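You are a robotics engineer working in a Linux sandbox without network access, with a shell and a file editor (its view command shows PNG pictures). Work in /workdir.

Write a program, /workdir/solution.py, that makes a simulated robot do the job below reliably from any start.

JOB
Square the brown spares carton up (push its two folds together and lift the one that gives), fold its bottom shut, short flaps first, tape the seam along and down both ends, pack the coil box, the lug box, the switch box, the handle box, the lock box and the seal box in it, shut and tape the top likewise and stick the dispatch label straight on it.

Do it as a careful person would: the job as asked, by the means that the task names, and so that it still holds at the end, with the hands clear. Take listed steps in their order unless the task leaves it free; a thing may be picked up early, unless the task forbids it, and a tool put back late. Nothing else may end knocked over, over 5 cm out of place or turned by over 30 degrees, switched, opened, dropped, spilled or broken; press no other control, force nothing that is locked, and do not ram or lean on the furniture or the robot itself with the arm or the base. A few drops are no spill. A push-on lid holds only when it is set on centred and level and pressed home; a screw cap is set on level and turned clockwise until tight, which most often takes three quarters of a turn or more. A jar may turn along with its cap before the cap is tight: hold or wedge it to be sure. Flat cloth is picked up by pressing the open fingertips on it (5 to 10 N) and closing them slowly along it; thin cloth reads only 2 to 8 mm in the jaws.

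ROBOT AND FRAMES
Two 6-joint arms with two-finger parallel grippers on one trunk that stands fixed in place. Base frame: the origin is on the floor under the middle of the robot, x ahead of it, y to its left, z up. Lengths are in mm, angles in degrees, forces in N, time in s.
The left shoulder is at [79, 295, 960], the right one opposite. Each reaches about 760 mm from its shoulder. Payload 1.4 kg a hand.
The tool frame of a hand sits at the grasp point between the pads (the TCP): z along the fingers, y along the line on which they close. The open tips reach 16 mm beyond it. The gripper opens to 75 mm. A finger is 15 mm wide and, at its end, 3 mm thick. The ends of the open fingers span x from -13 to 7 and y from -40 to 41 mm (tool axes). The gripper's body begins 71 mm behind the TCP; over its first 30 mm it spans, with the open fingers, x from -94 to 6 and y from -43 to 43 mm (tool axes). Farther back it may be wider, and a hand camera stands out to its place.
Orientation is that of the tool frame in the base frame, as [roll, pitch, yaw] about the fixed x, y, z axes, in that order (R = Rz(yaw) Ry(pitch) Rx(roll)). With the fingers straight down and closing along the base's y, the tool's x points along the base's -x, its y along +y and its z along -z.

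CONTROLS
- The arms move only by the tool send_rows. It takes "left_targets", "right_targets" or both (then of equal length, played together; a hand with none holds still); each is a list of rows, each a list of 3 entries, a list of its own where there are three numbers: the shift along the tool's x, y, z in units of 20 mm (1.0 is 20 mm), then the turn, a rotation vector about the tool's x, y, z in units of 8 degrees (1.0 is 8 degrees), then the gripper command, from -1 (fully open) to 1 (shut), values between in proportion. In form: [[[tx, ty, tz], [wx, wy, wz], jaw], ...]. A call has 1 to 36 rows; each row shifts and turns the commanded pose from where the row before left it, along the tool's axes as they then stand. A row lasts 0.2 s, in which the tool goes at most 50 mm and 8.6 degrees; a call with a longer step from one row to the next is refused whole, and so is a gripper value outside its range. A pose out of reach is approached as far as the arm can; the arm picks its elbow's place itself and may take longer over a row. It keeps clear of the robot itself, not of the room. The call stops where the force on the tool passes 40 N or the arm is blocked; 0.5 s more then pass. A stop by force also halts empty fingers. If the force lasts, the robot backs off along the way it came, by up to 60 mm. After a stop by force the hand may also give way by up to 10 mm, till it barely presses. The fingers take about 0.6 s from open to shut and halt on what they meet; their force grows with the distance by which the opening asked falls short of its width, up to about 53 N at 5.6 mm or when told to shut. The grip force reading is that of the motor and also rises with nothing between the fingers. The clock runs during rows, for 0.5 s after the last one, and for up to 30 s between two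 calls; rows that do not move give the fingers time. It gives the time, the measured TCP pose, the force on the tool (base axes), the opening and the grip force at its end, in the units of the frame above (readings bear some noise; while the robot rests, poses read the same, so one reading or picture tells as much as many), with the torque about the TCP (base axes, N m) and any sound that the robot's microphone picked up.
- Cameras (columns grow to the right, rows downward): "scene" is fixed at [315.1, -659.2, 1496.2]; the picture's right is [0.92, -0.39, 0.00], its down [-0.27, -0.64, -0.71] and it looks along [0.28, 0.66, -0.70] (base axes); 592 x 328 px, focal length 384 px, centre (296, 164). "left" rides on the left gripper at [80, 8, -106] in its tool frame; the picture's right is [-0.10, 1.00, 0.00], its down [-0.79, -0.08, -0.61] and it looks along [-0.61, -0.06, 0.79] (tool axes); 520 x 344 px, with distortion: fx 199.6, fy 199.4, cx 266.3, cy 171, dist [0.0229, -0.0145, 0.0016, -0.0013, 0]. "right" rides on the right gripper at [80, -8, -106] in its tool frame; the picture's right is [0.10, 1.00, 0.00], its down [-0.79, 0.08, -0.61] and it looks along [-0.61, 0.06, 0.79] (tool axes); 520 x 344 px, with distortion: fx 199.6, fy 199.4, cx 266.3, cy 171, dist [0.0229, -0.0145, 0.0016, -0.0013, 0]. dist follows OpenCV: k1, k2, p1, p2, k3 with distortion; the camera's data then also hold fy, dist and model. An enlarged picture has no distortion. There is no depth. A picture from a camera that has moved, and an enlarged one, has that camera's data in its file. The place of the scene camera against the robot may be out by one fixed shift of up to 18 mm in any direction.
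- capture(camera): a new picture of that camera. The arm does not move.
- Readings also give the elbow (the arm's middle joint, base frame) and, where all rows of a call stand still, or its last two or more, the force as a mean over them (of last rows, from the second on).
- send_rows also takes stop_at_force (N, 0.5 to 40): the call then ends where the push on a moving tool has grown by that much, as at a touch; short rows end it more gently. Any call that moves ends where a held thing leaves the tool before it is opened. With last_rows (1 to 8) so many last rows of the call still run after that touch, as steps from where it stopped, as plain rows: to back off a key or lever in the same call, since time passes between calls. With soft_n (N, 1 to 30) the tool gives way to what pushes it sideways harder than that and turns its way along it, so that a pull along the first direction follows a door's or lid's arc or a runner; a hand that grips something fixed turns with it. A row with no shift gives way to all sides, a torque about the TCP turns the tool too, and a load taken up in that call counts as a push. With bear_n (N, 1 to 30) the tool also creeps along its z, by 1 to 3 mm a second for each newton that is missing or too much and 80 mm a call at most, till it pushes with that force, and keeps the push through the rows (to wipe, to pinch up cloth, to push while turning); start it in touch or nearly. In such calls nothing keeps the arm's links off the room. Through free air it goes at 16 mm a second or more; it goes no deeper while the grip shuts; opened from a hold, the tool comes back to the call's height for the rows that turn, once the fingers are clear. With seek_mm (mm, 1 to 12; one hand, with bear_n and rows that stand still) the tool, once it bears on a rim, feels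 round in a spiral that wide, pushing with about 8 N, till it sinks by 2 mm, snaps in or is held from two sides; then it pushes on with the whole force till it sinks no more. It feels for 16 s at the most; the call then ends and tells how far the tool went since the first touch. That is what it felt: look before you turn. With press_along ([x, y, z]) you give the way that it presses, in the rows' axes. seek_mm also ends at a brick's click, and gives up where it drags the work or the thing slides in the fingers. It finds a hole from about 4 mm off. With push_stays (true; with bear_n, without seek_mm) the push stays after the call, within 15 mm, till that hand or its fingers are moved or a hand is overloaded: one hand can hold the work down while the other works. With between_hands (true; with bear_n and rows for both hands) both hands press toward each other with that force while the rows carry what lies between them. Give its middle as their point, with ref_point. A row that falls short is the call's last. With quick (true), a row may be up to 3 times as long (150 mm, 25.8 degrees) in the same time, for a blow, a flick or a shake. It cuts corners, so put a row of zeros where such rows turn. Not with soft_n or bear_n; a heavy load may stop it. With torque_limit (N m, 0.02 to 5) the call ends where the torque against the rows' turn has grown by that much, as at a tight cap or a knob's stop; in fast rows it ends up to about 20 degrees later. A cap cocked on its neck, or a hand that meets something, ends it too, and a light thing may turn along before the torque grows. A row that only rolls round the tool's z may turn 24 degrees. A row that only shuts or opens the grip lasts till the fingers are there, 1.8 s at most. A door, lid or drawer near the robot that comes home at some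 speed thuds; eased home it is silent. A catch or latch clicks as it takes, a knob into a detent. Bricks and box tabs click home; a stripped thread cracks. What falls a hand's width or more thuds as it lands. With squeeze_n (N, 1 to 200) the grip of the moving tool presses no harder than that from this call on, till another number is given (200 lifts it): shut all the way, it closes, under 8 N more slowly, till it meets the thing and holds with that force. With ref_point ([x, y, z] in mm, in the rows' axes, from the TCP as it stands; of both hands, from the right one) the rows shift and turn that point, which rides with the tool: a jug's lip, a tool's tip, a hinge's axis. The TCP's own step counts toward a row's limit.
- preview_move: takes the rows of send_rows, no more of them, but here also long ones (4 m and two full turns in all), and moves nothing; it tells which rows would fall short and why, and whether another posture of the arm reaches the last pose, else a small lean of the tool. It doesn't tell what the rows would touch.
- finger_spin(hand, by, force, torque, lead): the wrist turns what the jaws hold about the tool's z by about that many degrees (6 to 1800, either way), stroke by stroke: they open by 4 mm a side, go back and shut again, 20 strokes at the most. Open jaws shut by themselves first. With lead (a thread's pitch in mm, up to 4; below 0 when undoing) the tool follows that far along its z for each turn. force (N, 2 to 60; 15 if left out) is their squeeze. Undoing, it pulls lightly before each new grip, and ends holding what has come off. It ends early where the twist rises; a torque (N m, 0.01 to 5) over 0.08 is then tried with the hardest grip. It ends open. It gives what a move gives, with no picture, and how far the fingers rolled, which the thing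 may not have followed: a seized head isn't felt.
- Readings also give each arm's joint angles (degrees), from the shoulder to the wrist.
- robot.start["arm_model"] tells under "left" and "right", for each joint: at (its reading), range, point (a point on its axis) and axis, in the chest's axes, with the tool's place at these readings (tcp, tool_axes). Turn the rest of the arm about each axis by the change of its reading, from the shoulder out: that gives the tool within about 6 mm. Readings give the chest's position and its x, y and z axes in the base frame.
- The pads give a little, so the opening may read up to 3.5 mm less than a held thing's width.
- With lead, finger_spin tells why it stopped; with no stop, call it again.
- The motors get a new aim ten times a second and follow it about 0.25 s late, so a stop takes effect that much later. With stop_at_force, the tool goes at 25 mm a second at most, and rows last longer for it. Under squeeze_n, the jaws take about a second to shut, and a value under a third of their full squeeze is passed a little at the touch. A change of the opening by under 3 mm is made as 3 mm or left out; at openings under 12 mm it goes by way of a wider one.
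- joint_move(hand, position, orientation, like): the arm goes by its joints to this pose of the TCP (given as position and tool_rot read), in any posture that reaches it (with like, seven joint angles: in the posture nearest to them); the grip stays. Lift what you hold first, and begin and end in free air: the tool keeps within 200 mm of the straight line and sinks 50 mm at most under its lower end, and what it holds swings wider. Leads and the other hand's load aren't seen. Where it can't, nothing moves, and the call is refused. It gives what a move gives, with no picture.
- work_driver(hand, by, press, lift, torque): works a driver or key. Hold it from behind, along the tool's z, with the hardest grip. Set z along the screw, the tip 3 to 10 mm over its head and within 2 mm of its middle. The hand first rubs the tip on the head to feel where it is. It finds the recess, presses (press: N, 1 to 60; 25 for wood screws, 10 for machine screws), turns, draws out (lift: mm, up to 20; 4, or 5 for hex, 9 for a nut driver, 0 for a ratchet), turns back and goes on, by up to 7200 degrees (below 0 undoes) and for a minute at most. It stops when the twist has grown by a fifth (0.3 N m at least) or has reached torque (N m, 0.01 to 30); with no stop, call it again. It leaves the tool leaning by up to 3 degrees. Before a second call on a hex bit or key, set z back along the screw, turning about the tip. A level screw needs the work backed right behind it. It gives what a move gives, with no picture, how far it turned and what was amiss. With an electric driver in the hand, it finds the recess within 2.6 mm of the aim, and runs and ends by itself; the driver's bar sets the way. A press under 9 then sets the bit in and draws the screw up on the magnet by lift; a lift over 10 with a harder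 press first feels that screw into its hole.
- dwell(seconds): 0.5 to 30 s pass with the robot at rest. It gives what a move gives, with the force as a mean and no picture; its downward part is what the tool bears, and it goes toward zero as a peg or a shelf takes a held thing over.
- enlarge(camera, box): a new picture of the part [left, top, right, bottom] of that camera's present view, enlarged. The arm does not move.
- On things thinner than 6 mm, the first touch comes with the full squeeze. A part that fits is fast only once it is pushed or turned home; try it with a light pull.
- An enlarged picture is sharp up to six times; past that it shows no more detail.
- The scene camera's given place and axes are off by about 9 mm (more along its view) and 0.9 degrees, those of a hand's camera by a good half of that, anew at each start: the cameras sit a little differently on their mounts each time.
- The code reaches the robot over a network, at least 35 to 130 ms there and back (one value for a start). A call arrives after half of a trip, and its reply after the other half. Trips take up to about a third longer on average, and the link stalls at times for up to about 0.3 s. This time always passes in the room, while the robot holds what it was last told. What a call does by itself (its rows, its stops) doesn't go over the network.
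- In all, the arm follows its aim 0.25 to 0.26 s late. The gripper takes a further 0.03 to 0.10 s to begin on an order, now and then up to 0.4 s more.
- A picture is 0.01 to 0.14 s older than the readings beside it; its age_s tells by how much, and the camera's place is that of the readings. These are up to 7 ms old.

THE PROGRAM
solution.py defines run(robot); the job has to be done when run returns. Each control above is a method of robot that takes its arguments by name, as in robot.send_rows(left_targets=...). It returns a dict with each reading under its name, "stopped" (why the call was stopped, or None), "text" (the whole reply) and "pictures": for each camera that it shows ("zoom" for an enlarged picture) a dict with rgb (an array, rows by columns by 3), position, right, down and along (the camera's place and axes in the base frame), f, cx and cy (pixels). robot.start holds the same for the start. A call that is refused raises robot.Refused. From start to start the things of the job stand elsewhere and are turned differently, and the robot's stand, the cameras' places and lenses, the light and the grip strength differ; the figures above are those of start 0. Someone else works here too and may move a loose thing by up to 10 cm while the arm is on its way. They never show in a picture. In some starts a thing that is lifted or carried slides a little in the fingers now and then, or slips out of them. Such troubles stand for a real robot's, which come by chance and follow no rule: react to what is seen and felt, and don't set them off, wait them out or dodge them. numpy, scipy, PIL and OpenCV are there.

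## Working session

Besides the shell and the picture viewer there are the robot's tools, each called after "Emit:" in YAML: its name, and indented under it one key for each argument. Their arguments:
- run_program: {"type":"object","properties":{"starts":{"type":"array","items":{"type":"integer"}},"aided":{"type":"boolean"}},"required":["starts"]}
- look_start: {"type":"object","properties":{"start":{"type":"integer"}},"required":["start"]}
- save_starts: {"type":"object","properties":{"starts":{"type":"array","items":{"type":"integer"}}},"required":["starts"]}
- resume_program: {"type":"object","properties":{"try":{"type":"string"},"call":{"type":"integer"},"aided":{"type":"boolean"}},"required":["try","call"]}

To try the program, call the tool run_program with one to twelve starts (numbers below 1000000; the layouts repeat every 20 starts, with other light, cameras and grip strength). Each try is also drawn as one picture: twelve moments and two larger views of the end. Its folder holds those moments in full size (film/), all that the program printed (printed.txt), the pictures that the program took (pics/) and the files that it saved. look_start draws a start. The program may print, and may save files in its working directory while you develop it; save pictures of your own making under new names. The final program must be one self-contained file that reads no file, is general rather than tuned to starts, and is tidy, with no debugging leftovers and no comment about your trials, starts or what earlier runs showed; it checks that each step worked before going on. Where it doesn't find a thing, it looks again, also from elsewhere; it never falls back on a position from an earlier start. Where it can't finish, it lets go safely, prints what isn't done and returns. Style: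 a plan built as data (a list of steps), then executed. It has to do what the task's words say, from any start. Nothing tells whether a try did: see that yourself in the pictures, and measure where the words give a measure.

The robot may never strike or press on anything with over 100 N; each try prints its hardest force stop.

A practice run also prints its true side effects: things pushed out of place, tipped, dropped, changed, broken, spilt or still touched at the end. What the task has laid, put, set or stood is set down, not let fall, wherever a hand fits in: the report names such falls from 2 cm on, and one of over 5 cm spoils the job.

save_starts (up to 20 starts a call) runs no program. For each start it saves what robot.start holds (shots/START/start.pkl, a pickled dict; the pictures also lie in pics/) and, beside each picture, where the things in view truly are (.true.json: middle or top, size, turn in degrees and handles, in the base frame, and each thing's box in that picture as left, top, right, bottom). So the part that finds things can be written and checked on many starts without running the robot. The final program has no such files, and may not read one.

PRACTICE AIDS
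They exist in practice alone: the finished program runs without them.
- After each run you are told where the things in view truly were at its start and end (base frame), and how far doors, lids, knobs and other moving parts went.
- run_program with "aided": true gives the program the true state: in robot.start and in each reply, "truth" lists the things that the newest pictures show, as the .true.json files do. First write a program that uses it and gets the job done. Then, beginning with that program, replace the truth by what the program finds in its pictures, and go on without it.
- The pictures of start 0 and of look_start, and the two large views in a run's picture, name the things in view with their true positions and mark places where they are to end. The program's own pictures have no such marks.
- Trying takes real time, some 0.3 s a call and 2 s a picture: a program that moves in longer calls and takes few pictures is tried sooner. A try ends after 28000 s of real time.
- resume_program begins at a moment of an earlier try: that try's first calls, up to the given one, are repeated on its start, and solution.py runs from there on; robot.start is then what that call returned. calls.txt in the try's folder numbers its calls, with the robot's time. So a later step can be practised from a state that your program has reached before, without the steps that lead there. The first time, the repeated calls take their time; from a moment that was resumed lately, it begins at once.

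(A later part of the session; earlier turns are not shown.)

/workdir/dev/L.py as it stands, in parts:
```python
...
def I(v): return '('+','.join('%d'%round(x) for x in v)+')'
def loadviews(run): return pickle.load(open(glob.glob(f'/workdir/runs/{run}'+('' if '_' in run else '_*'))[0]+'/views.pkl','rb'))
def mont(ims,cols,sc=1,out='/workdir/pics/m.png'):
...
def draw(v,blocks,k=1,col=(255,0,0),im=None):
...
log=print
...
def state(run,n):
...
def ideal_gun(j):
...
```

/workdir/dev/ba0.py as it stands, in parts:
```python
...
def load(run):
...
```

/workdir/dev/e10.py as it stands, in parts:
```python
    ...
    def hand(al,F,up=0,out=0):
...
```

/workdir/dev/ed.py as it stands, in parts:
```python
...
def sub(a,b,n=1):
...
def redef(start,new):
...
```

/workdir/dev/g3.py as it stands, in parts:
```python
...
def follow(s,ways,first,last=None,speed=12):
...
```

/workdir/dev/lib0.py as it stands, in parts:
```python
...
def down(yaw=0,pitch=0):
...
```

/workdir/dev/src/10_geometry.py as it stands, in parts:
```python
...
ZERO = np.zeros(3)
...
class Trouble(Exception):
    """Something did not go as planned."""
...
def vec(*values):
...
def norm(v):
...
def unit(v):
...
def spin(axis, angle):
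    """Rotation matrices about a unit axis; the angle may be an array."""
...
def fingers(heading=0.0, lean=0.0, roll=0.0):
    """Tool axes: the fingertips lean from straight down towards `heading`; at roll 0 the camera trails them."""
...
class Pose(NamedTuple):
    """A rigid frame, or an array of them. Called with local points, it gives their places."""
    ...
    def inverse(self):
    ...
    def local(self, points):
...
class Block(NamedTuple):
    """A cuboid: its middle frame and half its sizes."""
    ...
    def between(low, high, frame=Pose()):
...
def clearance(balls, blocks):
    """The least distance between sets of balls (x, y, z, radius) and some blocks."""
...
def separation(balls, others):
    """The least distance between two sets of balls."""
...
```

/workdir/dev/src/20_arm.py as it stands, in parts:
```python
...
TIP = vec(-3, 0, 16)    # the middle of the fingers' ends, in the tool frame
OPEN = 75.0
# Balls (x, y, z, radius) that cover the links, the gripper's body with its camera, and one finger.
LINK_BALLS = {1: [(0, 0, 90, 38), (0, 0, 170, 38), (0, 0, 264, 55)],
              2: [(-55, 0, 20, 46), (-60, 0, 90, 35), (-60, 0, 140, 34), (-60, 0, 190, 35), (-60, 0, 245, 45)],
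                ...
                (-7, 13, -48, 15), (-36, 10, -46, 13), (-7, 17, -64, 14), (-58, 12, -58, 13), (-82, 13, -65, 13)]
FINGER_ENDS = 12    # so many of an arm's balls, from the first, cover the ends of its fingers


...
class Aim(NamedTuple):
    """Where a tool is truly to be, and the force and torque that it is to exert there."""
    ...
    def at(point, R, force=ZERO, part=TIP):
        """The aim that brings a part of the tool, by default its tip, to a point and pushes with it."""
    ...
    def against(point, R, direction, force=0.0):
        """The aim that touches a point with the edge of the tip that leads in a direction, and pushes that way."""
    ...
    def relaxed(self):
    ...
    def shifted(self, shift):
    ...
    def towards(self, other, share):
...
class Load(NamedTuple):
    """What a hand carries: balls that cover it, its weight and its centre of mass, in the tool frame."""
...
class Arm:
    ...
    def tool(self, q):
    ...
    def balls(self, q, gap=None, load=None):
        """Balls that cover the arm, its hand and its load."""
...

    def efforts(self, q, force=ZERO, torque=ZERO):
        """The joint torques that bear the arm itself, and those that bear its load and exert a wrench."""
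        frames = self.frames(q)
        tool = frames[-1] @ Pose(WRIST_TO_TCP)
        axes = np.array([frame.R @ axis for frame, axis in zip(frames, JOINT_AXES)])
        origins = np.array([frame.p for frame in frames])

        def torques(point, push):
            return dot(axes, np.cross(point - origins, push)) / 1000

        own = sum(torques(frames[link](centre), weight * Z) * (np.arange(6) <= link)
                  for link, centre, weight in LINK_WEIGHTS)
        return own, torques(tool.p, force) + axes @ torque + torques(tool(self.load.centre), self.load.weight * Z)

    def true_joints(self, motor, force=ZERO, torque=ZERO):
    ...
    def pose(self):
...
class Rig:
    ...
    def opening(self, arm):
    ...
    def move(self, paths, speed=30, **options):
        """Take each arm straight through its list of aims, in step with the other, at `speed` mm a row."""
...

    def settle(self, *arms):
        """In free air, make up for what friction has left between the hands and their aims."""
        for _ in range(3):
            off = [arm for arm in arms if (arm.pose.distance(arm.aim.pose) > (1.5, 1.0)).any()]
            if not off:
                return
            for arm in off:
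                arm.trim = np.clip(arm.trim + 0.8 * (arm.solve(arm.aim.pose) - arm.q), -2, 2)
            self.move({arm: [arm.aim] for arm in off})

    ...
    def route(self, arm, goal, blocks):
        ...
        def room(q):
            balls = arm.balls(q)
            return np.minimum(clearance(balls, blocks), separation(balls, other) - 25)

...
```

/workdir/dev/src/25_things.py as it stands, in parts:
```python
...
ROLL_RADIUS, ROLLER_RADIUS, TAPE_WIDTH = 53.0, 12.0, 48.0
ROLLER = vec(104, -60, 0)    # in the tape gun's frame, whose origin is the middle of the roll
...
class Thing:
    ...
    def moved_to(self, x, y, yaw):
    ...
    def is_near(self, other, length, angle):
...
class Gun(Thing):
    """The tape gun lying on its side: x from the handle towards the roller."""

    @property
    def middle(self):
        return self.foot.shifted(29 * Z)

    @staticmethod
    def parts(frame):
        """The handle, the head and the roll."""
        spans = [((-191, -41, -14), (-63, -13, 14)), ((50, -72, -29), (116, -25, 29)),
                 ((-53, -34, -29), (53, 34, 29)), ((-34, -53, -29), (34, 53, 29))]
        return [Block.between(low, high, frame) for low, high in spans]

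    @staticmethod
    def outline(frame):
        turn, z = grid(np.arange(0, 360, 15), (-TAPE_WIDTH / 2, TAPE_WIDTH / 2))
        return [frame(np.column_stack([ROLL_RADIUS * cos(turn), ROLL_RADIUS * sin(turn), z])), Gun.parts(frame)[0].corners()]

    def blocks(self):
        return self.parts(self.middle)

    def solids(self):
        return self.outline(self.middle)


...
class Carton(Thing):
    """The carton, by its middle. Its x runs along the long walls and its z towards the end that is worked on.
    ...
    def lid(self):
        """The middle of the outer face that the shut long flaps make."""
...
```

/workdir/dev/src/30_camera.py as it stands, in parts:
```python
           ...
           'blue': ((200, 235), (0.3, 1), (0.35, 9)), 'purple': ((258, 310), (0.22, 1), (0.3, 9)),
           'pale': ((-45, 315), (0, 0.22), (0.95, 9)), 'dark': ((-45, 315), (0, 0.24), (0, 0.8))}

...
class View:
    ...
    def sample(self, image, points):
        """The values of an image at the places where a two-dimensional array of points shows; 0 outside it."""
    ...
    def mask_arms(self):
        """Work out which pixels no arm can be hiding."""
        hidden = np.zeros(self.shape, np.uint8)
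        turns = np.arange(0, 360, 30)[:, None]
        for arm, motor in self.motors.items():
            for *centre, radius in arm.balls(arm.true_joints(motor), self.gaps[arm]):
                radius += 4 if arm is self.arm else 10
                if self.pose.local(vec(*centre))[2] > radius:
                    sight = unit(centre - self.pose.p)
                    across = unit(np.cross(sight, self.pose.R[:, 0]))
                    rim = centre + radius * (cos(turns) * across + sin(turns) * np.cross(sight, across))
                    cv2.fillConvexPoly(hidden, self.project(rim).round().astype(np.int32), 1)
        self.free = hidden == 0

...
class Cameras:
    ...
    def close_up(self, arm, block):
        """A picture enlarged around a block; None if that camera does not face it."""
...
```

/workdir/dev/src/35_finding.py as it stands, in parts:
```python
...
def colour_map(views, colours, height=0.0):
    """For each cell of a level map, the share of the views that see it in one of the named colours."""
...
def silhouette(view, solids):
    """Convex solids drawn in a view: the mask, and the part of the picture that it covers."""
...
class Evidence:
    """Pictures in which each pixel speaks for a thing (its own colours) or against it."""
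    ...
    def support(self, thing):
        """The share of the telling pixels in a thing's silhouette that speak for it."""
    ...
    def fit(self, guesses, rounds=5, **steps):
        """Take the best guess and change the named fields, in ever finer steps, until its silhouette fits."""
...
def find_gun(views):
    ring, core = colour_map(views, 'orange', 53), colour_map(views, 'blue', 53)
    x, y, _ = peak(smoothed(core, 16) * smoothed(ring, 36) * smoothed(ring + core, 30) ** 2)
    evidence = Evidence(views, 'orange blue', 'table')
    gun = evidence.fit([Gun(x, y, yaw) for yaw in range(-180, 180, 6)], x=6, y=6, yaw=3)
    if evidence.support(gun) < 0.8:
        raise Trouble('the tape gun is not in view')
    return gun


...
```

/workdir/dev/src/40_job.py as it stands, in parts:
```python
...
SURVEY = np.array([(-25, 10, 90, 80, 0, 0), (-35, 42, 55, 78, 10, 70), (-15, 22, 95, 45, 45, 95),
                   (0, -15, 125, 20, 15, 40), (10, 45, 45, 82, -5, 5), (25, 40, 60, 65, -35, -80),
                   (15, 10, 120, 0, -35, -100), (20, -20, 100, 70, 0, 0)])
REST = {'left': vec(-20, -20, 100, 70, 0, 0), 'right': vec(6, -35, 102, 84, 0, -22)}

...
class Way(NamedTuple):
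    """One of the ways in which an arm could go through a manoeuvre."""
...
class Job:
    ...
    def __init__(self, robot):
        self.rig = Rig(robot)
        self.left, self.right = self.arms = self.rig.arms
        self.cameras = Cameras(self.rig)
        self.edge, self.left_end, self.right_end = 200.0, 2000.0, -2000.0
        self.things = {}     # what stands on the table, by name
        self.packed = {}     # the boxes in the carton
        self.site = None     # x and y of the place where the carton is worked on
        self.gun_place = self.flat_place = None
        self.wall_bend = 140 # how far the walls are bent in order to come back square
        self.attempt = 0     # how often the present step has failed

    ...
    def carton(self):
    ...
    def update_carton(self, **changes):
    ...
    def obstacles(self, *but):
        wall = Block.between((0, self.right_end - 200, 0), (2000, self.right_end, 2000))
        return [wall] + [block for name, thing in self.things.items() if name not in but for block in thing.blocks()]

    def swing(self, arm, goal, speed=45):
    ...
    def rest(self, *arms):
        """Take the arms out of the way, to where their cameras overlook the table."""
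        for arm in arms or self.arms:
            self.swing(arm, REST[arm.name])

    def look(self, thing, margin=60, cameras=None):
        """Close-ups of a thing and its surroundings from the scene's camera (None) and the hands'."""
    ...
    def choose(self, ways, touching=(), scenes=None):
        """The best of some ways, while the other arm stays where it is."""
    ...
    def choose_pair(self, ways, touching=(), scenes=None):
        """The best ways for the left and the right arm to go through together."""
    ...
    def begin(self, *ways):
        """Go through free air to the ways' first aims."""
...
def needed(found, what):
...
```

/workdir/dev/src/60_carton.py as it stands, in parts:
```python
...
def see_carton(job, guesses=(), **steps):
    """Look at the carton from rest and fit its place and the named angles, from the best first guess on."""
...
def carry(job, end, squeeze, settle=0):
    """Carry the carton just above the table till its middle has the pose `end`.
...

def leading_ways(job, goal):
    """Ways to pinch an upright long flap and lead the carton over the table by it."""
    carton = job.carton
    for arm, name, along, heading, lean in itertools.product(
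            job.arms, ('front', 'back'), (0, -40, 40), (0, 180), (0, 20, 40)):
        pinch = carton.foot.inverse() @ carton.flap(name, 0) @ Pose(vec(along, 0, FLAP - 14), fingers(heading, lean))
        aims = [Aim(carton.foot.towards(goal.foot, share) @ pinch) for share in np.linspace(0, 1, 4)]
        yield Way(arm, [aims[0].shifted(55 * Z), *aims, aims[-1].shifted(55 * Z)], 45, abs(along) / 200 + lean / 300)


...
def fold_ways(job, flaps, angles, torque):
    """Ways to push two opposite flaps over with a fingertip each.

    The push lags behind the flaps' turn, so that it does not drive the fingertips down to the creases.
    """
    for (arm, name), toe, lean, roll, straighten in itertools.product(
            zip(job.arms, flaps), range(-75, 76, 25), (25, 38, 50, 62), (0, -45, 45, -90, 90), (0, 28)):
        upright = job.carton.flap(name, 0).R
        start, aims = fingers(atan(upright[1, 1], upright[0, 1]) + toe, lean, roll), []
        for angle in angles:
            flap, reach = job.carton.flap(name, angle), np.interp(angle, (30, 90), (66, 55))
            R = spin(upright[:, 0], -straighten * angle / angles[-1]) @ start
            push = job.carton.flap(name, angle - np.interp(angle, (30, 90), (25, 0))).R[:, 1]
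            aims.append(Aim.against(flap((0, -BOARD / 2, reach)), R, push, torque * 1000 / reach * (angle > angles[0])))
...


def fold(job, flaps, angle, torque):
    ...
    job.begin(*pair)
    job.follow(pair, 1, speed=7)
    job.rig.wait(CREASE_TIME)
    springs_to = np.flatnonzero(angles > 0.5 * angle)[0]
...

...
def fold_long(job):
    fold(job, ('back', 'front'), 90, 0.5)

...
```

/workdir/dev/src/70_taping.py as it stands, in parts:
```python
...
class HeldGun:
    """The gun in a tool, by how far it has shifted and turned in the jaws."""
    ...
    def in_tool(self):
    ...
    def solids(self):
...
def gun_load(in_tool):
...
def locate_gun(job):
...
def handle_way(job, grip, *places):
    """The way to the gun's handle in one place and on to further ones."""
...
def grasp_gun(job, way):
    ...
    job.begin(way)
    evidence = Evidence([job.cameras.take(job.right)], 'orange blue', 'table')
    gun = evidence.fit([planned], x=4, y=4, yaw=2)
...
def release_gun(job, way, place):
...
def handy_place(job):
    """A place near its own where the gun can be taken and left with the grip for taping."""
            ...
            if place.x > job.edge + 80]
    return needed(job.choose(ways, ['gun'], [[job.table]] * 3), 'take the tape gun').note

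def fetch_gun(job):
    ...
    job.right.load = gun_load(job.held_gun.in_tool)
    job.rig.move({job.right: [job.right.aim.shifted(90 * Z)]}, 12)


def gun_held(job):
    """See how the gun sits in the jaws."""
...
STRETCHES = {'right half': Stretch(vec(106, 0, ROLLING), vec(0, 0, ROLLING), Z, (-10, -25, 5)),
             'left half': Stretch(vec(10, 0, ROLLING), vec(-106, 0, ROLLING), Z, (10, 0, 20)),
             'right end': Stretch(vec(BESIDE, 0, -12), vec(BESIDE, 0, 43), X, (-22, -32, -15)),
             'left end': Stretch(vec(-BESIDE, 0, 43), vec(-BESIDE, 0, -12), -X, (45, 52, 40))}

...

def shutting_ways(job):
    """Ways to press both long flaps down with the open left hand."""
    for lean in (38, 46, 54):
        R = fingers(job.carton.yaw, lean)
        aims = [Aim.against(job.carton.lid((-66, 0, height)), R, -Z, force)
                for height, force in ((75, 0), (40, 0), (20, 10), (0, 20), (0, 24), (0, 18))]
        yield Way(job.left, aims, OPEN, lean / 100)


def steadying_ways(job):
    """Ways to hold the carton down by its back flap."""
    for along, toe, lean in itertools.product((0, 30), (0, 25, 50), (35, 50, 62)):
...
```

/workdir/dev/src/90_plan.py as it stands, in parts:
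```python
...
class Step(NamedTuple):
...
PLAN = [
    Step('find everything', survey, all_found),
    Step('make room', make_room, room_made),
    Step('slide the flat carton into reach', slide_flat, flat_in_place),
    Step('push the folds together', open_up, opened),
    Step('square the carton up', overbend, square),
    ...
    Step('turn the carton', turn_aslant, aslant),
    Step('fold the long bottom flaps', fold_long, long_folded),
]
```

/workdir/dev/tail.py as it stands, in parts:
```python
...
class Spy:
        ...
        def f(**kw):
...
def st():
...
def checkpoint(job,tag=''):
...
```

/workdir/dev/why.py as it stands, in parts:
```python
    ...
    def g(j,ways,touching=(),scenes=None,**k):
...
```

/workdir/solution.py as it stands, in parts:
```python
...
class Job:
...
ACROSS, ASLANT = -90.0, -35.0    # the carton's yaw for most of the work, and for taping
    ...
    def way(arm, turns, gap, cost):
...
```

```bash
cd /workdir; dev/lg
```

```text
# /workdir/runs/047_start0
   way l (50, 50, 90, 28) cost0.17 margin(25,32,36,40,44,45,48) q3 =99 table=215 own(56,37,39,41,41,40,36) sep=249
   way r (0, 50, -90, 0) cost0.00 margin(42,44,45,45,45,43,41) q3 =99 table=197 own(63,43,45,48,44,34,18) sep=318
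  1 #181 l(485,-48,990) e(2,-2,-1) F(1,0,0) g0 r(368,-193,989) e(-1,-1,-2) F(-1,-1,0) g0 lb=84 lw=87 rb=86 c(389,-182,866) -42 90
  2 #182 l(462,-74,997) e(-7,-12,7) F(1,5,0) g0 r(389,-173,999) e(5,3,10) F(-4,-3,0) g0 bb=26 fb=19 lb=84 lw=88 rb=86 c(391,-183,866) -42 90
  3 #183 l(447,-89,986) e(-9,-13,5) F(6,4,3) g0 r(402,-159,988) e(7,5,10) F(-3,-2,3) g0 bb=44 fb=36 lb=86 lw=89 rb=86 c(390,-183,866) -42 90
  4 #184 l(435,-102,964) e(-13,-16,-3) F(2,1,2) g0 r(412,-149,975) e(7,4,10) F(-1,-1,4) g0 bb=66 fb=51 lb=88 lw=89 rb=88 c(390,-184,866) -42 90
  5 #185 l(427,-109,943) e(-15,-13,-10) F(1,-2,5) g0 r(418,-145,950) e(7,2,0) F(1,1,4) g0 bb=84 fb=73 lb=89 lw=91 rb=89 c(387,-186,866) -43 90
  6 #186 l(428,-107,935) e(-13,-10,0) F(-3,1,11) g0 r(413,-149,929) e(2,-2,-3) F(0,0,9) g0 bb=90 fb=90 lb=90 lw=92 rb=90 c(388,-186,866) -44 90
    wait #187 l(428,-107,935) e(-13,-10,0) F(-2,0,11) g0 r(413,-149,929) e(2,-2,-3) F(0,1,8) g0 bb=90 fb=90 lb=90 lw=92 rb=90 c(388,-186,866) -44 90
   seen (430,-124,-44) corner 94  (54,86,55,126) | true bb=53 fb=53 lb=88 lw=91 rb=88 c(387,-183,866) -44 90
CHECKPOINT 194  t 360.9
   way r  cost0.19 margin(14,14,14) q6 =99 table=48 own(118,48,118) sep=541
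   way r  cost0.00 margin(31,39,30,21) q3 =99 table=56 own(82,22,15,75) sep=535
False -3.75 -5.625 1.5 2.5
CHECKPOINT 223  t 403.5
   way l  cost0.38 margin(43,52,56,60,60,60) q4 =99 table=216 own(81,49,33,17,17,17) sep=273
   way r  cost0.00 margin(33,33,33,42,42,42) q5 =99 table=300 own(156,137,137,128,128,148) sep=356
  1 #225 l(379,-76,976) e(-1,-1,1) F(0,0,0) g74 r(523,-592,852) e(2,3,-4) F(1,0,-3) g22 bb=53 fb=53 lb=88 lw=91 rb=88 c(387,-183,866) -44 90
  2 #226 l(378,-69,948) e(-2,6,-7) F(1,-1,9) g74 r(523,-592,851) e(2,3,-5) F(0,1,-4) g22 bb=72 fb=77 lb=88 lw=90 rb=89 c(387,-183,867) -44 90
  3 #227 l(374,-70,934) e(-6,5,-1) F(0,1,21) g74 r(523,-592,852) e(2,3,-4) F(0,1,-4) g22 bb=89 fb=90 lb=90 lw=90 rb=90 c(385,-184,866) -44 90
  4 #228 l(374,-69,930) e(-6,5,-5) F(0,0,25) g74 r(523,-592,852) e(2,3,-4) F(0,1,-3) g22 bb=90 fb=90 lb=90 lw=90 rb=90 c(385,-185,866) -44 90
  5 #229 l(374,-70,935) e(-6,4,0) F(-1,2,20) g74 r(523,-592,852) e(2,3,-4) F(-1,0,-5) g22 bb=90 fb=90 lb=90 lw=90 rb=90 c(385,-185,866) -44 90
    #229 roller (459,-92,-27) axis (3,2,57) F (-1,-1,-1) left (-66,-1,57) bb=90 fb=90 lb=90 lw=90 rb=90 c(385,-185,866) -44 90
False -3.5625 0.1875 2.0 0.5
CHECKPOINT 237  t 428.1
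```

```bash
cd /workdir/dev; cat > x_.py <<'EOF'
from ed import *
sub("self.gaps[arm]):","self.gaps[arm], Load()):")
sub("""           'pale': ((-45""","""           'tape': ((17, 35), (0.46, 1), (0.3, 9)),
           'pale': ((-45""")
sub("'orange blue'","'tape blue'",0)
sub("colour_map(views, 'orange', 53)","colour_map(views, 'tape', 53)")
sub('''    def settle(self, *arms):''','''    def track(self, paths, speed, part=TIP, free=np.eye(3)):
        """Move in contact, making up at each aim for the last one's error in the directions that are free."""
        shifts = dict.fromkeys(paths, ZERO)
        for aims in zip(*paths.values()):
            self.move({arm: [aim.shifted(shifts[arm])] for arm, aim in zip(paths, aims)}, speed)
            for arm, aim in zip(paths, aims):
                shifts[arm] = np.clip(shifts[arm] + 0.7 * free @ (aim.pose(part) - arm.pose(part)), -20, 20)

    def settle(self, *arms):''')
sub("(66, 55)","(63, 55)"); sub("(25, 0))","(20, 0))"); sub("90, 0.5)","90, 0.45)")
sub("    job.follow(pair, 1, speed=7)\n","    job.rig.track({way.arm: way.aims[1:] + way.aims[-1:] for way in pair}, 7)\n")
EOF
python3 x_.py; cat > t4.py <<'EOF'
from L import *
V,T,j=loadviews('047'); ims=[]
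print([(v.n,v.arm and v.arm.name) for v in V[-8:]])
for vs in ([v for v in V if 219<v.n<224],V[-3:]):
    for v in vs: v.mask_arms()
    a=j.right; g=HeldGun(a.tool(a.true_joints(vs[-1].motors[a])))
    for sel in (vs[-1:],vs):
        e=Evidence(sel,'tape blue','table carton pale dark'); f=e.fit([g],x=3,z=3,roll=2,pitch=2); print(len(sel),f.x,f.z,f.roll,f.pitch,round(e.support(f),2),f.in_tool(ROLLER)-g.in_tool(ROLLER))
    for v in vs:
        im=v.rgb.copy(); m,part=silhouette(v,f.solids()); M=np.zeros(v.shape,np.uint8); M[part]=m
        cv2.drawContours(im,cv2.findContours(M,0,1)[0],-1,(255,0,0)); draw(v,[Block(f.tool@f.in_tool@Pose(ROLLER),vec(12,12,26))],im=im,col=(0,255,0)); ims.append(im)
print(T['blue tape gun'], j.G.inverse()((f.tool@f.in_tool)((-37.5,-9.5,0))))
mont(ims[-4:],2,1)
EOF
python3 t4.py
```

```text
[(199, None), (203, 'right'), (216, 'right'), (221, 'left'), (222, 'right'), (234, None), (235, 'left'), (236, 'right')]
1 -2.25 3.75 0.625 0.0 0.97 [-1.3  0.  -3.9]
2 -4.5 -2.25 1.25 0.5 0.94 [-5.5  0.1  3.3]
1 -2.625 0.375 1.75 0.0 0.96 [-2.7  0.1 -0.1]
3 -2.0625 3.1875 1.375 1.0 0.95 [-2.2  0.1  0.3]
{'name': 'blue tape gun', 'centre': [561.0, -256.0, 1085.0], 'size': [307.0, 125.0, 58.0], 'yaw': 143.0, 'tilt': 89, 'foot_top_z': [923.0, 1248.0], 'handles': [[562.0, -255.0, 1180.0]]} [ 563.9 -256.7 1084.4]
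```

View /workdir/pics/m.png

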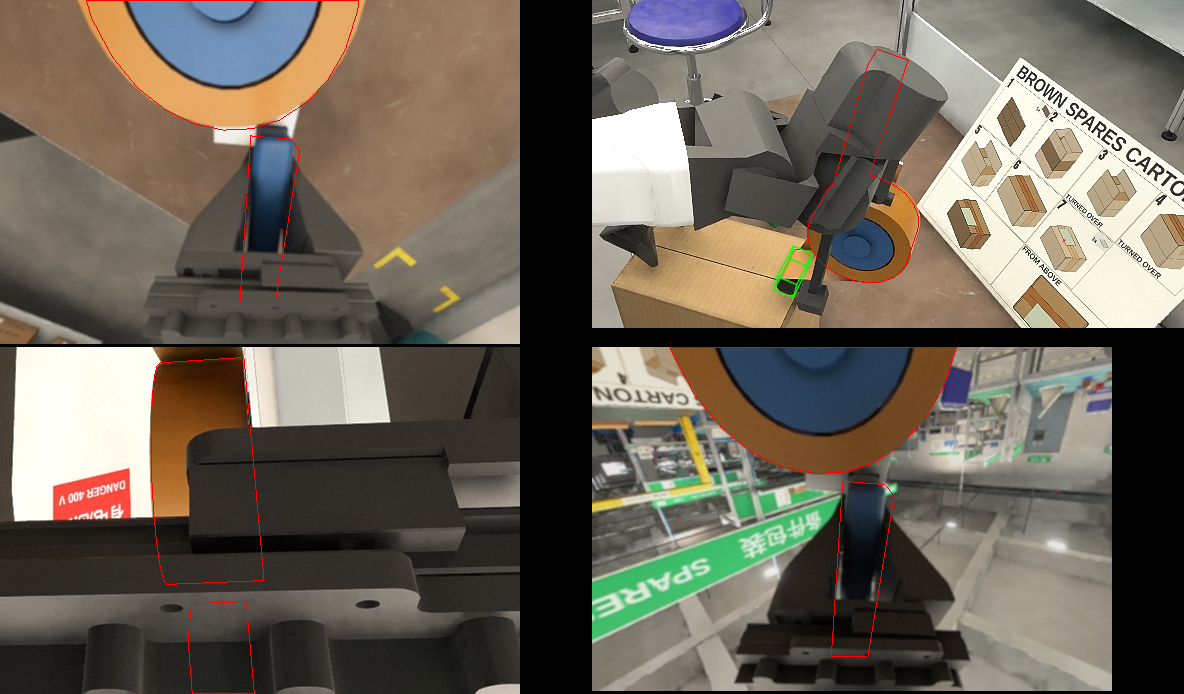

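```bash
cd /workdir/dev; cat > x_.py <<'EOF'
from ed import *
redef("def rolling_ways(",'''
def rolling_ways(job, stretch, force):
    middle, gun = job.carton.middle, job.held_gun.in_tool
    normal = middle.R @ stretch.normal
    for rank, lean in enumerate(stretch.leans):
        R = middle.R @ spin(Y, -lean) @ np.column_stack([-Z, X, -Y]) @ gun.R.T
        first, last = (Aim.at(middle(point), R, -force * normal, gun(ROLLER)) for point in stretch[:2])
        aims = [first.relaxed().shifted(25 * normal), first.relaxed(), first, last, last.relaxed(),
                last.relaxed().shifted(25 * normal)]
        yield Way(job.right, aims, cost=rank / 10)


def roll_along(job, way):
    _, touch, first, last, *leaving = way.aims
    normal, count = unit(first.force), int(norm(last.pose.p - first.pose.p) / 18) + 2
    stroke = [touch] + [first.towards(last, share) for share in (*np.linspace(0, 1, count), 1)]
    job.rig.track({job.right: stroke}, 8, job.held_gun.in_tool(ROLLER), np.eye(3) - np.outer(normal, normal))
    job.rig.move({job.right: leaving}, 10)
''')
EOF
python3 x_.py; cat > g3.py <<'EOF'
def rl(job,tag=''):
    m=job.carton.middle; p=(job.right.pose@job.held_gun.in_tool)
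    log('  ',tag,'#%d'%job.rig.robot.n,'roller',I(m.local(p(ROLLER))),'axis',I(p.R[:,2]@m.R*57),'F',I((vec(*job.rig.reply['right_ft_force'])+4*Z)@m.R),'left',I(m.local(job.left.pose(TIP))),st()[-24:])
def snap(job):
    for c in (None,job.left): job.cameras.close_up(c,Block(job.carton.middle,vec(130,90,70)))
def experiment(job):
    log(gun_held(job)); mv=job.rig.move
    def traced(*a,**k): mv(*a,**k); rl(job)
    def do(k,F):
        way=needed(job.choose(rolling_ways(job,STRETCHES[k],F),['carton']),k); job.begin(way); log(k); job.rig.move=traced; roll_along(job,way); del job.rig.move
    do('right half',7); snap(job); do('right end',6); snap(job); checkpoint(job)
    job.rig.move({job.left:[job.left.aim.relaxed(),job.left.aim.relaxed().shifted(70*Z)]},12)
    pair=needed(job.choose_pair([*steadying_ways(job),*rolling_ways(job,STRETCHES['left end'],7)],['carton']),'x')
    job.rest(job.left); snap(job); do('left half',7); job.begin(pair[1]); job.begin(pair[0]); job.follow(pair[:1],1,3); checkpoint(job)
    do('left end',6); job.follow(pair[:1],1,2); job.follow(pair[:1],0,1); job.rest(job.left); job.swing(job.right,SURVEY[0]); snap(job)
WHY=1
EOF
python3 b.py g3 047 237
```

```text
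(no output)
```

Emit:
resume_program:
  try: "047_start0"
  call: 237
  aided: true

```text
start 0: the program ran to its end; ended at 543 s after 74 calls; force stops 0; side effects: spares gun is still touched; picture: runs/048_start0/film.png
truly, at the start (base frame, mm): brown spares carton middle [493.0, -65.0, 742.0], turned -75.0 degrees; coil box middle [620.0, 199.0, 759.0], turned -93.0 degrees; brown spares carton inside top [450.0, -76.0, 818.0], turned -75.0 degrees; lug box middle [615.0, 103.0, 757.0], turned 108.0 degrees; switch box middle [524.0, 132.0, 755.0], turned -177.0 degrees; handle box middle [436.0, 208.0, 754.0], turned -80.0 degrees; lock box middle [573.0, 320.0, 753.0], turned -13.0 degrees; seal box middle [492.0, 302.0, 752.0], turned -3.0 degrees; dispatch label middle [725.0, 154.0, 815.0], turned -79.0 degrees; brown spares carton front bottom flap middle [407.0, -88.0, 742.0], turned to 0.0 degrees (shut 90.0, open 0.0); brown spares carton left bottom flap middle [402.0, -53.0, 748.0], turned to 0.0 degrees (shut 90.0, open 0.0); brown spares carton back bottom flap middle [445.0, -233.0, 751.0], turned to 0.0 degrees (shut 90.0, open 0.0); brown spares carton left wall middle [484.0, -31.0, 748.0], turned to 2.0 degrees (shut 90.0, open 0.0); brown spares carton back wall middle [531.0, -210.0, 751.0], turned to 178.0 degrees (shut 90.0, open 0.0); brown spares carton left top flap middle [567.0, -10.0, 748.0], turned to 0.0 degrees (shut 90.0, open 0.0); brown spares carton front top flap middle [579.0, -43.0, 742.0], turned to 0.0 degrees (shut 90.0, open 0.0)
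truly, at the end (base frame, mm): brown spares carton middle [388.0, -183.0, 866.0], turned -44.0 degrees; coil box middle [620.0, 199.0, 759.0], turned -93.0 degrees; brown spares carton inside top [441.0, -128.0, 911.0], turned -44.0 degrees; lug box middle [615.0, 103.0, 757.0], turned 108.0 degrees; switch box middle [400.0, 278.0, 755.0], turned 73.0 degrees; handle box middle [436.0, 208.0, 754.0], turned -80.0 degrees; lock box middle [573.0, 320.0, 753.0], turned -13.0 degrees; seal box middle [492.0, 302.0, 752.0], turned -3.0 degrees; dispatch label middle [725.0, 154.0, 815.0], turned -79.0 degrees; blue tape gun middle [279.0, -410.0, 981.0], turned 155.0 degrees; brown spares carton front bottom flap middle [414.0, -155.0, 917.0], turned to 90.3 degrees (shut 90.0, open 0.0); brown spares carton right bottom flap middle [493.0, -178.0, 913.0], turned to 90.0 degrees (shut 90.0, open 0.0); brown spares carton right wall middle [521.0, -205.0, 866.0], turned to 90.8 degrees (shut 90.0, open 0.0); brown spares carton front top flap middle [388.0, -183.0, 778.0], turned to -0.1 degrees (shut 90.0, open 0.0); brown spares carton left wall middle [360.0, -49.0, 866.0], turned to 90.8 degrees (shut 90.0, open 0.0); brown spares carton left bottom flap middle [388.0, -75.0, 913.0], turned to 90.0 degrees (shut 90.0, open 0.0)
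truly, parts that move: brown spares carton front bottom flap turns from 90 (shut) to 0 (open) degrees: 0 at the start, -0.6 to 90.3 on the way, 90.3 at the end; brown spares carton left bottom flap turns from 90 (shut) to 0 (open) degrees: 0 at the start, 0 to 90 on the way, 90 at the end; brown spares carton back bottom flap turns from 90 (shut) to 0 (open) degrees: 0 at the start, 0 to 90.3 on the way, 90.3 at the end; brown spares carton left wall turns from 90 (shut) to 0 (open) degrees: 2 at the start, 2 to 92.1 on the way, 90.8 at the end; brown spares carton back wall turns from 90 (shut) to 0 (open) degrees: 178 at the start, 87.9 to 178 on the way, 89.2 at the end; brown spares carton left top flap turns from 90 (shut) to 0 (open) degrees: 0 at the start, 0 to 0 on the way, 0 at the end; brown spares carton front top flap turns from 90 (shut) to 0 (open) degrees: 0 at the start, -0.1 to 1.1 on the way, -0.1 at the end; brown spares carton right bottom flap turns from 90 (shut) to 0 (open) degrees: 86 at the start, 86 to 90 on the way, 90 at the end
```

```bash
cd /workdir; N=90 W=120 dev/lg
```

```text
# /workdir/runs/048_start0
True
   way r  cost0.00 margin(32,32,32,43,43,43) q5 =99 table=297 own(158,136,136,126,126,150) sep=49
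right half
    #244 roller (107,2,65) axis (0,-57,0) F (1,0,0) left (-66,-1,58) 0 c(385,-185,866) -44 90
  !! 245 434.0 {'heard': 'rip'}
    #245 roller (110,2,63) axis (0,-57,0) F (2,1,10) left (-66,-1,58) 0 c(385,-185,866) -44 90
    #246 roller (101,1,64) axis (-1,-57,-1) F (0,0,8) left (-66,-1,58) 0 c(385,-185,866) -44 90
  !! 247 436.6 {'heard': 'rip'}
    #247 roller (77,1,64) axis (-1,-57,-1) F (2,1,7) left (-66,-1,58) 0 c(385,-185,866) -44 90
  !! 248 437.7 {'heard': 'rip'}
    #248 roller (54,0,65) axis (-1,-57,-1) F (2,0,8) left (-66,-1,58) 0 c(385,-185,866) -44 90
  !! 249 438.9 {'heard': 'rip'}
    #249 roller (36,0,64) axis (-1,-57,-1) F (2,0,9) left (-66,-1,58) 0 c(385,-185,866) -44 90
  !! 250 440.1 {'heard': 'rip'}
    #250 roller (19,0,65) axis (0,-57,-1) F (1,0,8) left (-66,-1,58) 0 c(385,-185,866) -44 90
  !! 251 441.2 {'heard': 'rip'}
    #251 roller (-3,2,65) axis (-1,-57,-1) F (1,0,8) left (-66,-1,58) 0 c(385,-185,866) -44 90
    #252 roller (-2,2,65) axis (-1,-57,-1) F (0,0,7) left (-66,-1,58) 0 c(385,-185,866) -44 90
    #253 roller (1,3,91) axis (0,-57,-1) F (-1,0,-1) left (-66,-1,58) 0 c(385,-185,866) -44 90
   way r  cost0.00 margin(23,25,25,25,25,23) q5 =99 table=206 own(116,96,96,128,128,145) sep=173
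  !! 256 452.3 {'heard': 'snap'}
right end
    #261 roller (130,-2,-16) axis (0,-57,0) F (1,0,0) left (-66,-1,58) 0 c(385,-185,866) -44 90
    #262 roller (126,-1,-13) axis (0,-57,0) F (7,1,0) left (-67,-1,58) 0 c(385,-185,867) -44 90
    #263 roller (125,-1,-3) axis (0,-57,0) F (6,0,0) left (-67,-1,58) 0 c(384,-184,867) -44 90
  !! 264 461.7 {'heard': 'rip'}
    #264 roller (124,-1,15) axis (0,-57,0) F (6,1,-2) left (-69,-2,57) 0 c(384,-184,867) -44 90
    #265 roller (122,-1,29) axis (0,-57,1) F (5,0,-1) left (-70,-1,58) 0 c(383,-183,867) -44 89
  !! 266 463.6 {'heard': 'rip'}
    #266 roller (120,0,48) axis (0,-57,1) F (6,1,0) left (-71,-1,57) 0 c(382,-182,868) -44 89
    #267 roller (121,0,47) axis (0,-57,1) F (5,0,0) left (-71,-1,57) 0 c(382,-182,868) -44 89
    #268 roller (152,-1,41) axis (0,-57,0) F (-1,-1,-1) left (-67,-2,58) 0 c(384,-185,867) -44 90
CHECKPOINT 271  t 467.9
   way l  cost0.31 margin(35,35,35,35,35,35) q5 =99 table=149 own(67,27,27,27,27,27) sep=138
   way r  cost0.20 margin(45,45,45,35,35,38) q3 =99 table=250 own(145,131,131,92,92,111) sep=-39
   way r  cost0.00 margin(61,59,59,53,53,60) q3 =99 table=310 own(163,139,139,139,139,163) sep=170
  !! 276 482.8 {'heard': 'snap'}
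left half
    #281 roller (8,1,66) axis (0,-57,0) F (1,0,0) left (-333,144,200) 0 c(385,-185,866) -44 90
  !! 282 490.6 {'heard': 'rip'}
    #282 roller (9,1,65) axis (0,-57,0) F (1,1,7) left (-333,144,200) 0 c(386,-185,866) -44 90
    #283 roller (2,0,65) axis (-1,-57,0) F (1,0,8) left (-333,144,200) 0 c(386,-185,866) -44 90
  !! 284 492.9 {'heard': 'rip'}
    #284 roller (-19,-1,66) axis (0,-57,0) F (0,1,8) left (-333,144,200) 0 c(386,-184,866) -44 90
  !! 285 494.1 {'heard': 'rip'}
    #285 roller (-41,1,66) axis (-1,-57,0) F (1,0,7) left (-333,144,200) 0 c(386,-184,866) -44 90
    #286 roller (-55,-1,66) axis (0,-57,0) F (1,-1,8) left (-333,144,200) 0 c(386,-184,866) -44 90
  !! 287 496.5 {'heard': 'rip'}
    #287 roller (-72,-1,66) axis (-1,-57,0) F (1,1,7) left (-333,144,200) 0 c(386,-184,866) -44 90
  !! 288 497.6 {'heard': 'rip'}
    #288 roller (-90,0,66) axis (-1,-57,0) F (0,-1,6) left (-333,144,200) 0 c(383,-183,867) -44 90
  !! 289 498.8 {'heard': 'rip'}
    #289 roller (-113,-1,65) axis (0,-57,0) F (-1,1,6) left (-333,144,200) 0 c(373,-179,870) -44 88
    #290 roller (-111,-1,65) axis (0,-57,0) F (0,0,7) left (-333,144,200) 0 c(373,-179,870) -44 88
    #291 roller (-108,2,93) axis (0,-57,-1) F (0,-1,-1) left (-333,144,200) 0 c(386,-184,866) -44 90
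  !! 292 505.2 {'heard': 'snap'}
CHECKPOINT 296  t 514.4
   way r  cost0.20 margin(45,45,45,35,35,38) q3 =99 table=250 own(145,131,131,92,92,111) sep=34
left end
    #297 roller (-126,-1,40) axis (0,-57,0) F (0,0,1) left (5,46,60) 0 c(386,-184,866) -44 90
  !! 298 517.5 {'heard': 'rip'}
    #298 roller (-122,-6,38) axis (0,-57,1) F (-6,0,0) left (5,46,60) 0 c(386,-184,866) -44 90
    #299 roller (-122,-2,34) axis (0,-57,1) F (-6,-1,1) left (5,46,60) 0 c(387,-184,866) -44 90
  !! 300 519.7 {'heard': 'rip'}
    #300 roller (-122,3,22) axis (-1,-57,0) F (-6,-2,2) left (5,46,60) 0 c(388,-183,866) -44 90
  !! 301 520.8 {'heard': 'snap'}
    #301 roller (-123,13,21) axis (-1,-57,-3) F (-7,-3,6) left (5,46,60) 0 c(394,-176,866) -44 90
    #302 roller (-124,0,-15) axis (0,-57,-1) F (-9,0,4) left (6,46,60) 0 c(388,-183,866) -44 90
    #303 roller (-124,0,-15) axis (0,-57,-1) F (-8,1,3) left (6,46,60) 0 c(388,-183,866) -44 90
    #304 roller (-149,-3,-13) axis (0,-57,0) F (0,0,-2) left (6,46,61) 0 c(388,-183,866) -44 90
```

```bash
cd /workdir/dev; python3 -c "
from L import *
V,T,j=loadviews('048'); print([(v.n,v.arm and v.arm.name) for v in V]); mont([v.rgb for v in V[-4:]],2)"
```

```text
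[(238, None), (239, 'left'), (240, 'right'), (254, None), (255, 'left'), (269, None), (270, 'left'), (274, None), (275, 'left'), (310, None), (311, 'left')]
```

View /workdir/pics/m.png

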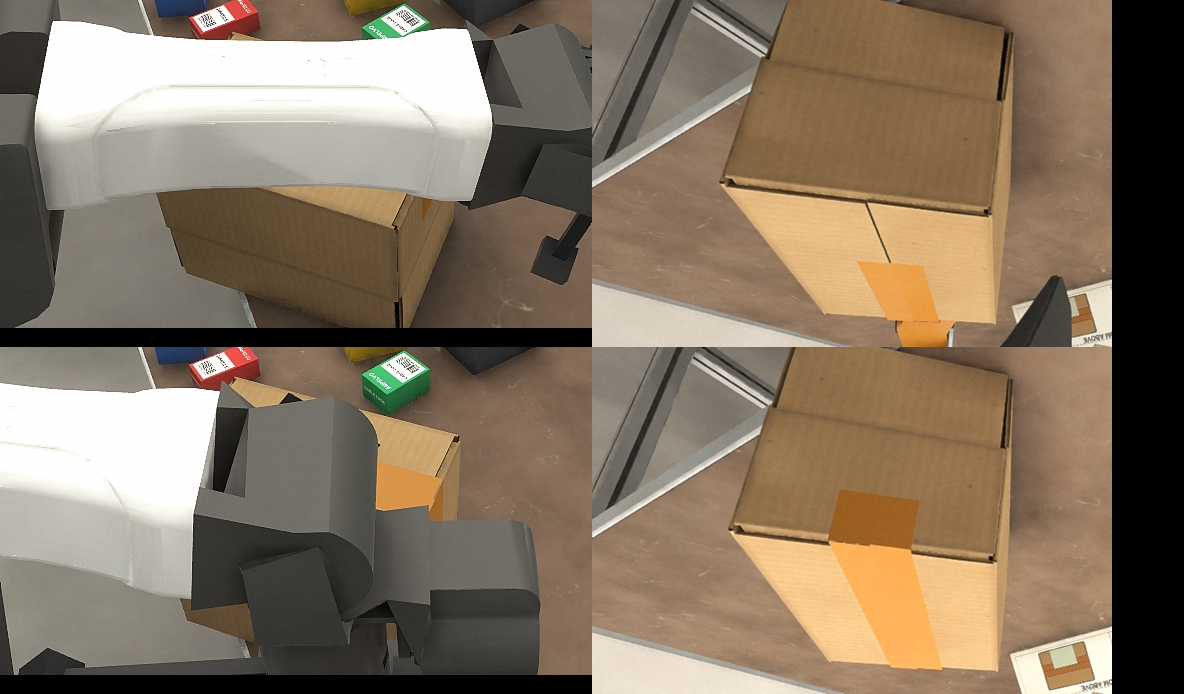

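```bash
cd /workdir/dev; ls ../runs/048_start0/film; python3 -c "
from L import *
fs=sorted(glob.glob('/workdir/runs/048*/film/*')); ims=[cv2.imread(f)[:,:,::-1] for f in fs]; print([i.shape for i in ims[-3:]]); mont(ims[-2:],2,.7)"
```

```text
00_315s.png
01_333s.png
02_353s.png
03_374s.png
04_395s.png
05_423s.png
06_423s.png
07_452s.png
08_483s.png
09_509s.png
10_541s.png
11_543s.png
[(400, 640, 3), (400, 640, 3), (400, 640, 3)]
```

View /workdir/pics/m.png

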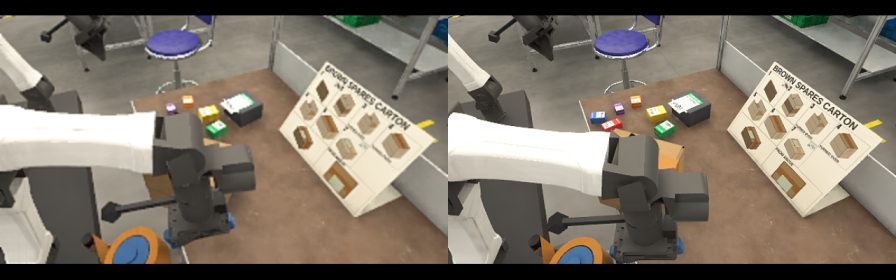

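```bash
cd /workdir/dev; python3 -c "
from L import *
V,T,j=loadviews('031'); vs=[v for v in V if v.arm is None][:1]+[v for v in V if v.arm][13:14]
mont([draw(v,[Block.between((-100,-420,860),(150,420,893))]) for v in vs],2)"
```

```text
(no output)
```

View /workdir/pics/m.png

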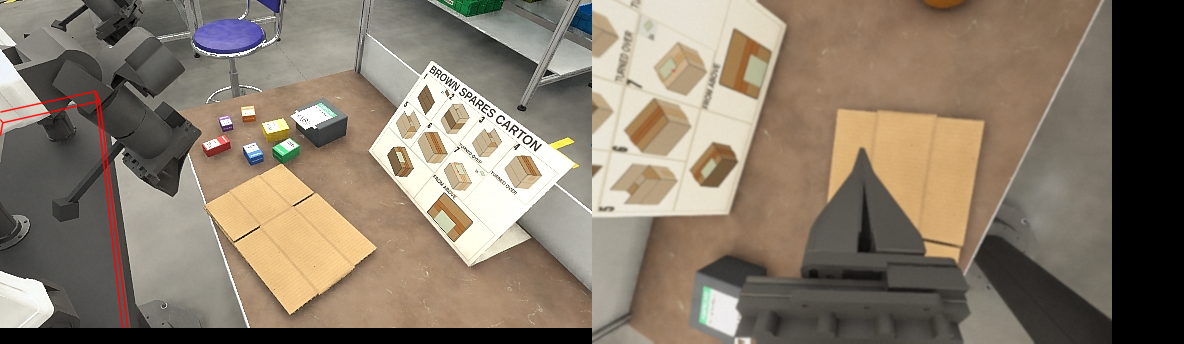

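```bash
cd /workdir/dev; cat > x_.py <<'EOF'
from ed import *
sub("self.gaps[arm], Load()):","self.gaps[arm]):")
sub("LINK_BALLS = {1: [(0, 0, 90, 38), (0, 0, 170, 38), (0, 0, 264, 55)],","LINK_BALLS = {0: [(0, 0, 20, 55)], 1: [(0, 0, 90, 38), (0, 0, 170, 38), (0, 0, 264, 55)],")
sub("""FINGER_ENDS = 12    # so many of an arm's balls, from the first, cover the ends of its fingers
""","""FINGER_ENDS, LINKS = 12, 12    # so many of an arm's first balls cover the ends of its fingers, and of its last its links
""")
sub('''    def efforts(self''','''    @staticmethod
    def elbow_room(balls):
        """How far the hand and its load are from the same arm's shoulder and upper arm."""
        return separation(balls[..., :-LINKS, :], balls[..., -LINKS:4 - LINKS, :])

    def efforts(self''')
sub("return np.minimum(clearance(balls, blocks), separation(balls, other) - 25)","return np.min([clearance(balls, blocks), separation(balls, other) - 25, arm.elbow_room(balls)], axis=0)")
sub("return [wall] + [block","return [wall, TRUNK] + [block")
sub("REST = {'left'","TRUNK = Block.between((-300, -420, 0), (150, 420, 893))\nREST = {'gun': vec(-35, -20, 140, -15, 0, 0), 'left'")
sub("REST[arm.name])","REST['gun' if arm.load.weight else arm.name])")
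sub("self.gun_place = self.flat_place = None","self.gun_place = self.flat_place = self.held_gun = None")
sub("(-22, -32, -15)","(-22, -32, -15)"); sub("(45, 52, 40)","(58, 54, 50)"); sub("0, -12)","0, -5)",2)
redef("def gun_held(",'''
def see_held_gun(job):
    """See how the gun sits in the jaws."""
    if not has_gun(job):
        raise Trouble('the tape gun has slipped out of the jaws')
    job.right.load = job.right.load._replace(balls=())
    guess = replace(job.held_gun, tool=job.right.pose)
    evidence = Evidence(job.look(guess, 20, (None, job.right)), 'tape blue', 'table carton pale dark')
    job.held_gun = evidence.fit([guess], x=3, z=3, roll=2, pitch=2)
    job.right.load = gun_load(job.held_gun.in_tool)


def has_gun(job):
    return job.right.load.weight > 0 and job.rig.opening(job.right) > 15


def lay_gun_down(job):
    place = handy_place(job)
    see_held_gun(job)
    way = handle_way(job, job.held_gun.in_tool.inverse(), place)
    job.begin(way)
    job.rig.move({job.right: [way.aims[1].shifted(12 * Z)]}, 12)
    release_gun(job, way, place)


def gun_down(job):
    return not job.right.load.weight and locate_gun(job).is_near(handy_place(job), 40, 20)
''')
sub("job.rig.move({job.right: [job.right.aim.shifted(90 * Z)]}, 12)","job.rig.move({job.right: [job.right.aim.shifted(90 * Z)]}, 12)\n    job.rest(job.right)")
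sub("""    return needed(job.choose(ways, ['gun'], [[job.table]] * 3)""","""    return needed(job.choose(ways, ['gun'], [[TRUNK]] * 3)""")
redef("def roll_along(","")
redef("def shutting_ways(",'''
def shutting_ways(job):
    """Ways to press both long flaps down with the open left hand."""
    for lean in (38, 46, 54):
        R = fingers(job.carton.yaw, lean)
        aims = [Aim.against(job.carton.lid((-64, 0, height)), R, -Z, force)
                for height, force in ((75, 0), (40, 0), (20, 10), (0, 20), (0, 24), (0, 18))]
        if job.carton.front == 90:
            aims[2:5] = aims[5].relaxed(), aims[5], aims[5]
        yield Way(job.left, aims, OPEN, lean / 100)
''')
open('src/70_taping.py','a').write('''def tape(job, name):
    """Roll a stretch of tape on while the left hand holds the carton down."""
    stretch, rig = STRETCHES[name], job.rig
    holds = steadying_ways(job) if name.startswith('left') else shutting_ways(job)
    hold, way = needed(job.choose_pair([*holds, *rolling_ways(job, stretch)], ['carton']), f'tape the {name}')
    job.begin(hold)
    job.follow([hold], 1, speed=10)
    job.update_carton(front=90, back=90, left=90, right=90)
    job.begin(way)
    see_held_gun(job)
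    _, touch, first, last, *leaving = next(rolling_ways(job, stretch._replace(leans=[way.note]))).aims
    pressed = hold.aims[-1]
    braced = Aim.at(pressed.pose(TIP), pressed.pose.R, pressed.force - 0.6 * first.force * (1, 1, 0))
    rig.move({job.left: [pressed, braced], job.right: [touch, first]}, 8)
    normal, count = unit(first.force), int(norm(stretch.end - stretch.start) / 18) + 2
    stroke = [first.towards(last, share) for share in (*np.linspace(0, 1, count), 1)]
    rig.track({job.right: stroke}, 8, job.held_gun.in_tool(ROLLER), np.eye(3) - np.outer(normal, normal))
    rig.move({job.left: [pressed], job.right: leaving}, 10)
    job.rest(job.right)
    rig.move({job.left: [pressed.relaxed(), hold.aims[0]]}, 12)


def taped_share(job, stretch):
    """The share of a stretch that some camera sees in a stronger colour than the card beside it."""
    middle = job.carton.middle
    along = np.linspace(stretch.start, stretch.end, 13)[1:-1, None] - ROLLER_RADIUS * stretch.normal
    points = middle(along + vec(-11, 11, -42, 42)[:, None] * Y)
    seen = []
    for view in job.look(job.carton, 0):
        if unit(view.pose.p - points[0, 0]) @ middle.R @ stretch.normal > 0.08:
            red, green, blue = np.moveaxis(view.sample(cv2.blur(view.rgb, (3, 3)), points) + 1, -1, 0)
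            tint = np.log(red ** 2 / green / blue)
            seen.append((tint[:, :2].min(axis=1) - tint[:, 2:].mean(axis=1)) * view.sample(view.free, points).min(axis=1))
    log('   tint',*[I(100*s) for s in seen])
    return np.mean(np.max(seen, axis=0) > 0.12) if seen else 0


def taped(job, name):
    if name == 'right half':
        carton = see_carton(job, [replace(job.carton, front=55, back=55)], corner=2)
        if carton.front < 90:
            return False
    else:
        see_carton(job)
    return taped_share(job, STRETCHES[name]) > 0.8


''')
sub('''def leading_ways(''','''def lay_down(job):
    """Tip the taped end away from the robot, so that the open one faces it."""
    goal = Carton(*job.site, ACROSS, 90, lower=90)
    carry(job, goal.middle @ Pose(R=spin(X, 180)), 4, settle=12)
    job.things['carton'] = goal


def lying(job):
    return see_carton(job, [Carton(*job.site, ACROSS, 90, False, 0, 90, 90, 90, 90)]).lying


def turn_across(job):
    goal = job.carton.moved_to(*job.site, ACROSS)
    carry(job, goal.middle, 4)
    job.things['carton'] = goal


def across(job):
    return abs(see_carton(job, [replace(job.carton, yaw=yaw) for yaw in range(-90, -20, 15)]).yaw - ACROSS) < 10


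def leading_ways(''')
sub("""long_folded),
]""","""long_folded),
    Step('fetch the tape gun', fetch_gun, has_gun),
    *(Step(f'tape the {name} of the bottom', tape, taped, (name,)) for name in STRETCHES),
    Step('lay the tape gun down', lay_gun_down, gun_down),
    Step('turn the carton back', turn_across, across),
    Step('lay it down', lay_down, lying),
    Step('stand it on its bottom', stand_up, standing),
]""")
EOF
python3 x_.py; cat >> L.py <<'EOF'
def dry(j,a,b=None):
    ideal_gun(j); globals().update(see_held_gun=lambda job:0)
    for k,s in list(enumerate(PLAN))[a:b]:
        if WHY: print(k,s.name)
        j.rest(); s.act(j,*s.args)
EOF
python3 -c "
from L import *
j=state('047',194); dry(j,9)"
```

```text
9 fetch the tape gun
10 tape the right half of the bottomTraceback (most recent call last):
  File "<string>", line 3, in <module>
    j=state('047',194); dry(j,9)
                        ~~~^^^^^
  File "/workdir/dev/L.py", line 40, in dry
    j.rest(); s.act(j,*s.args)
              ~~~~~^^^^^^^^^^^
  File "src", line 1840, in tape
TypeError: rolling_ways() missing 1 required positional argument: 'force'
```

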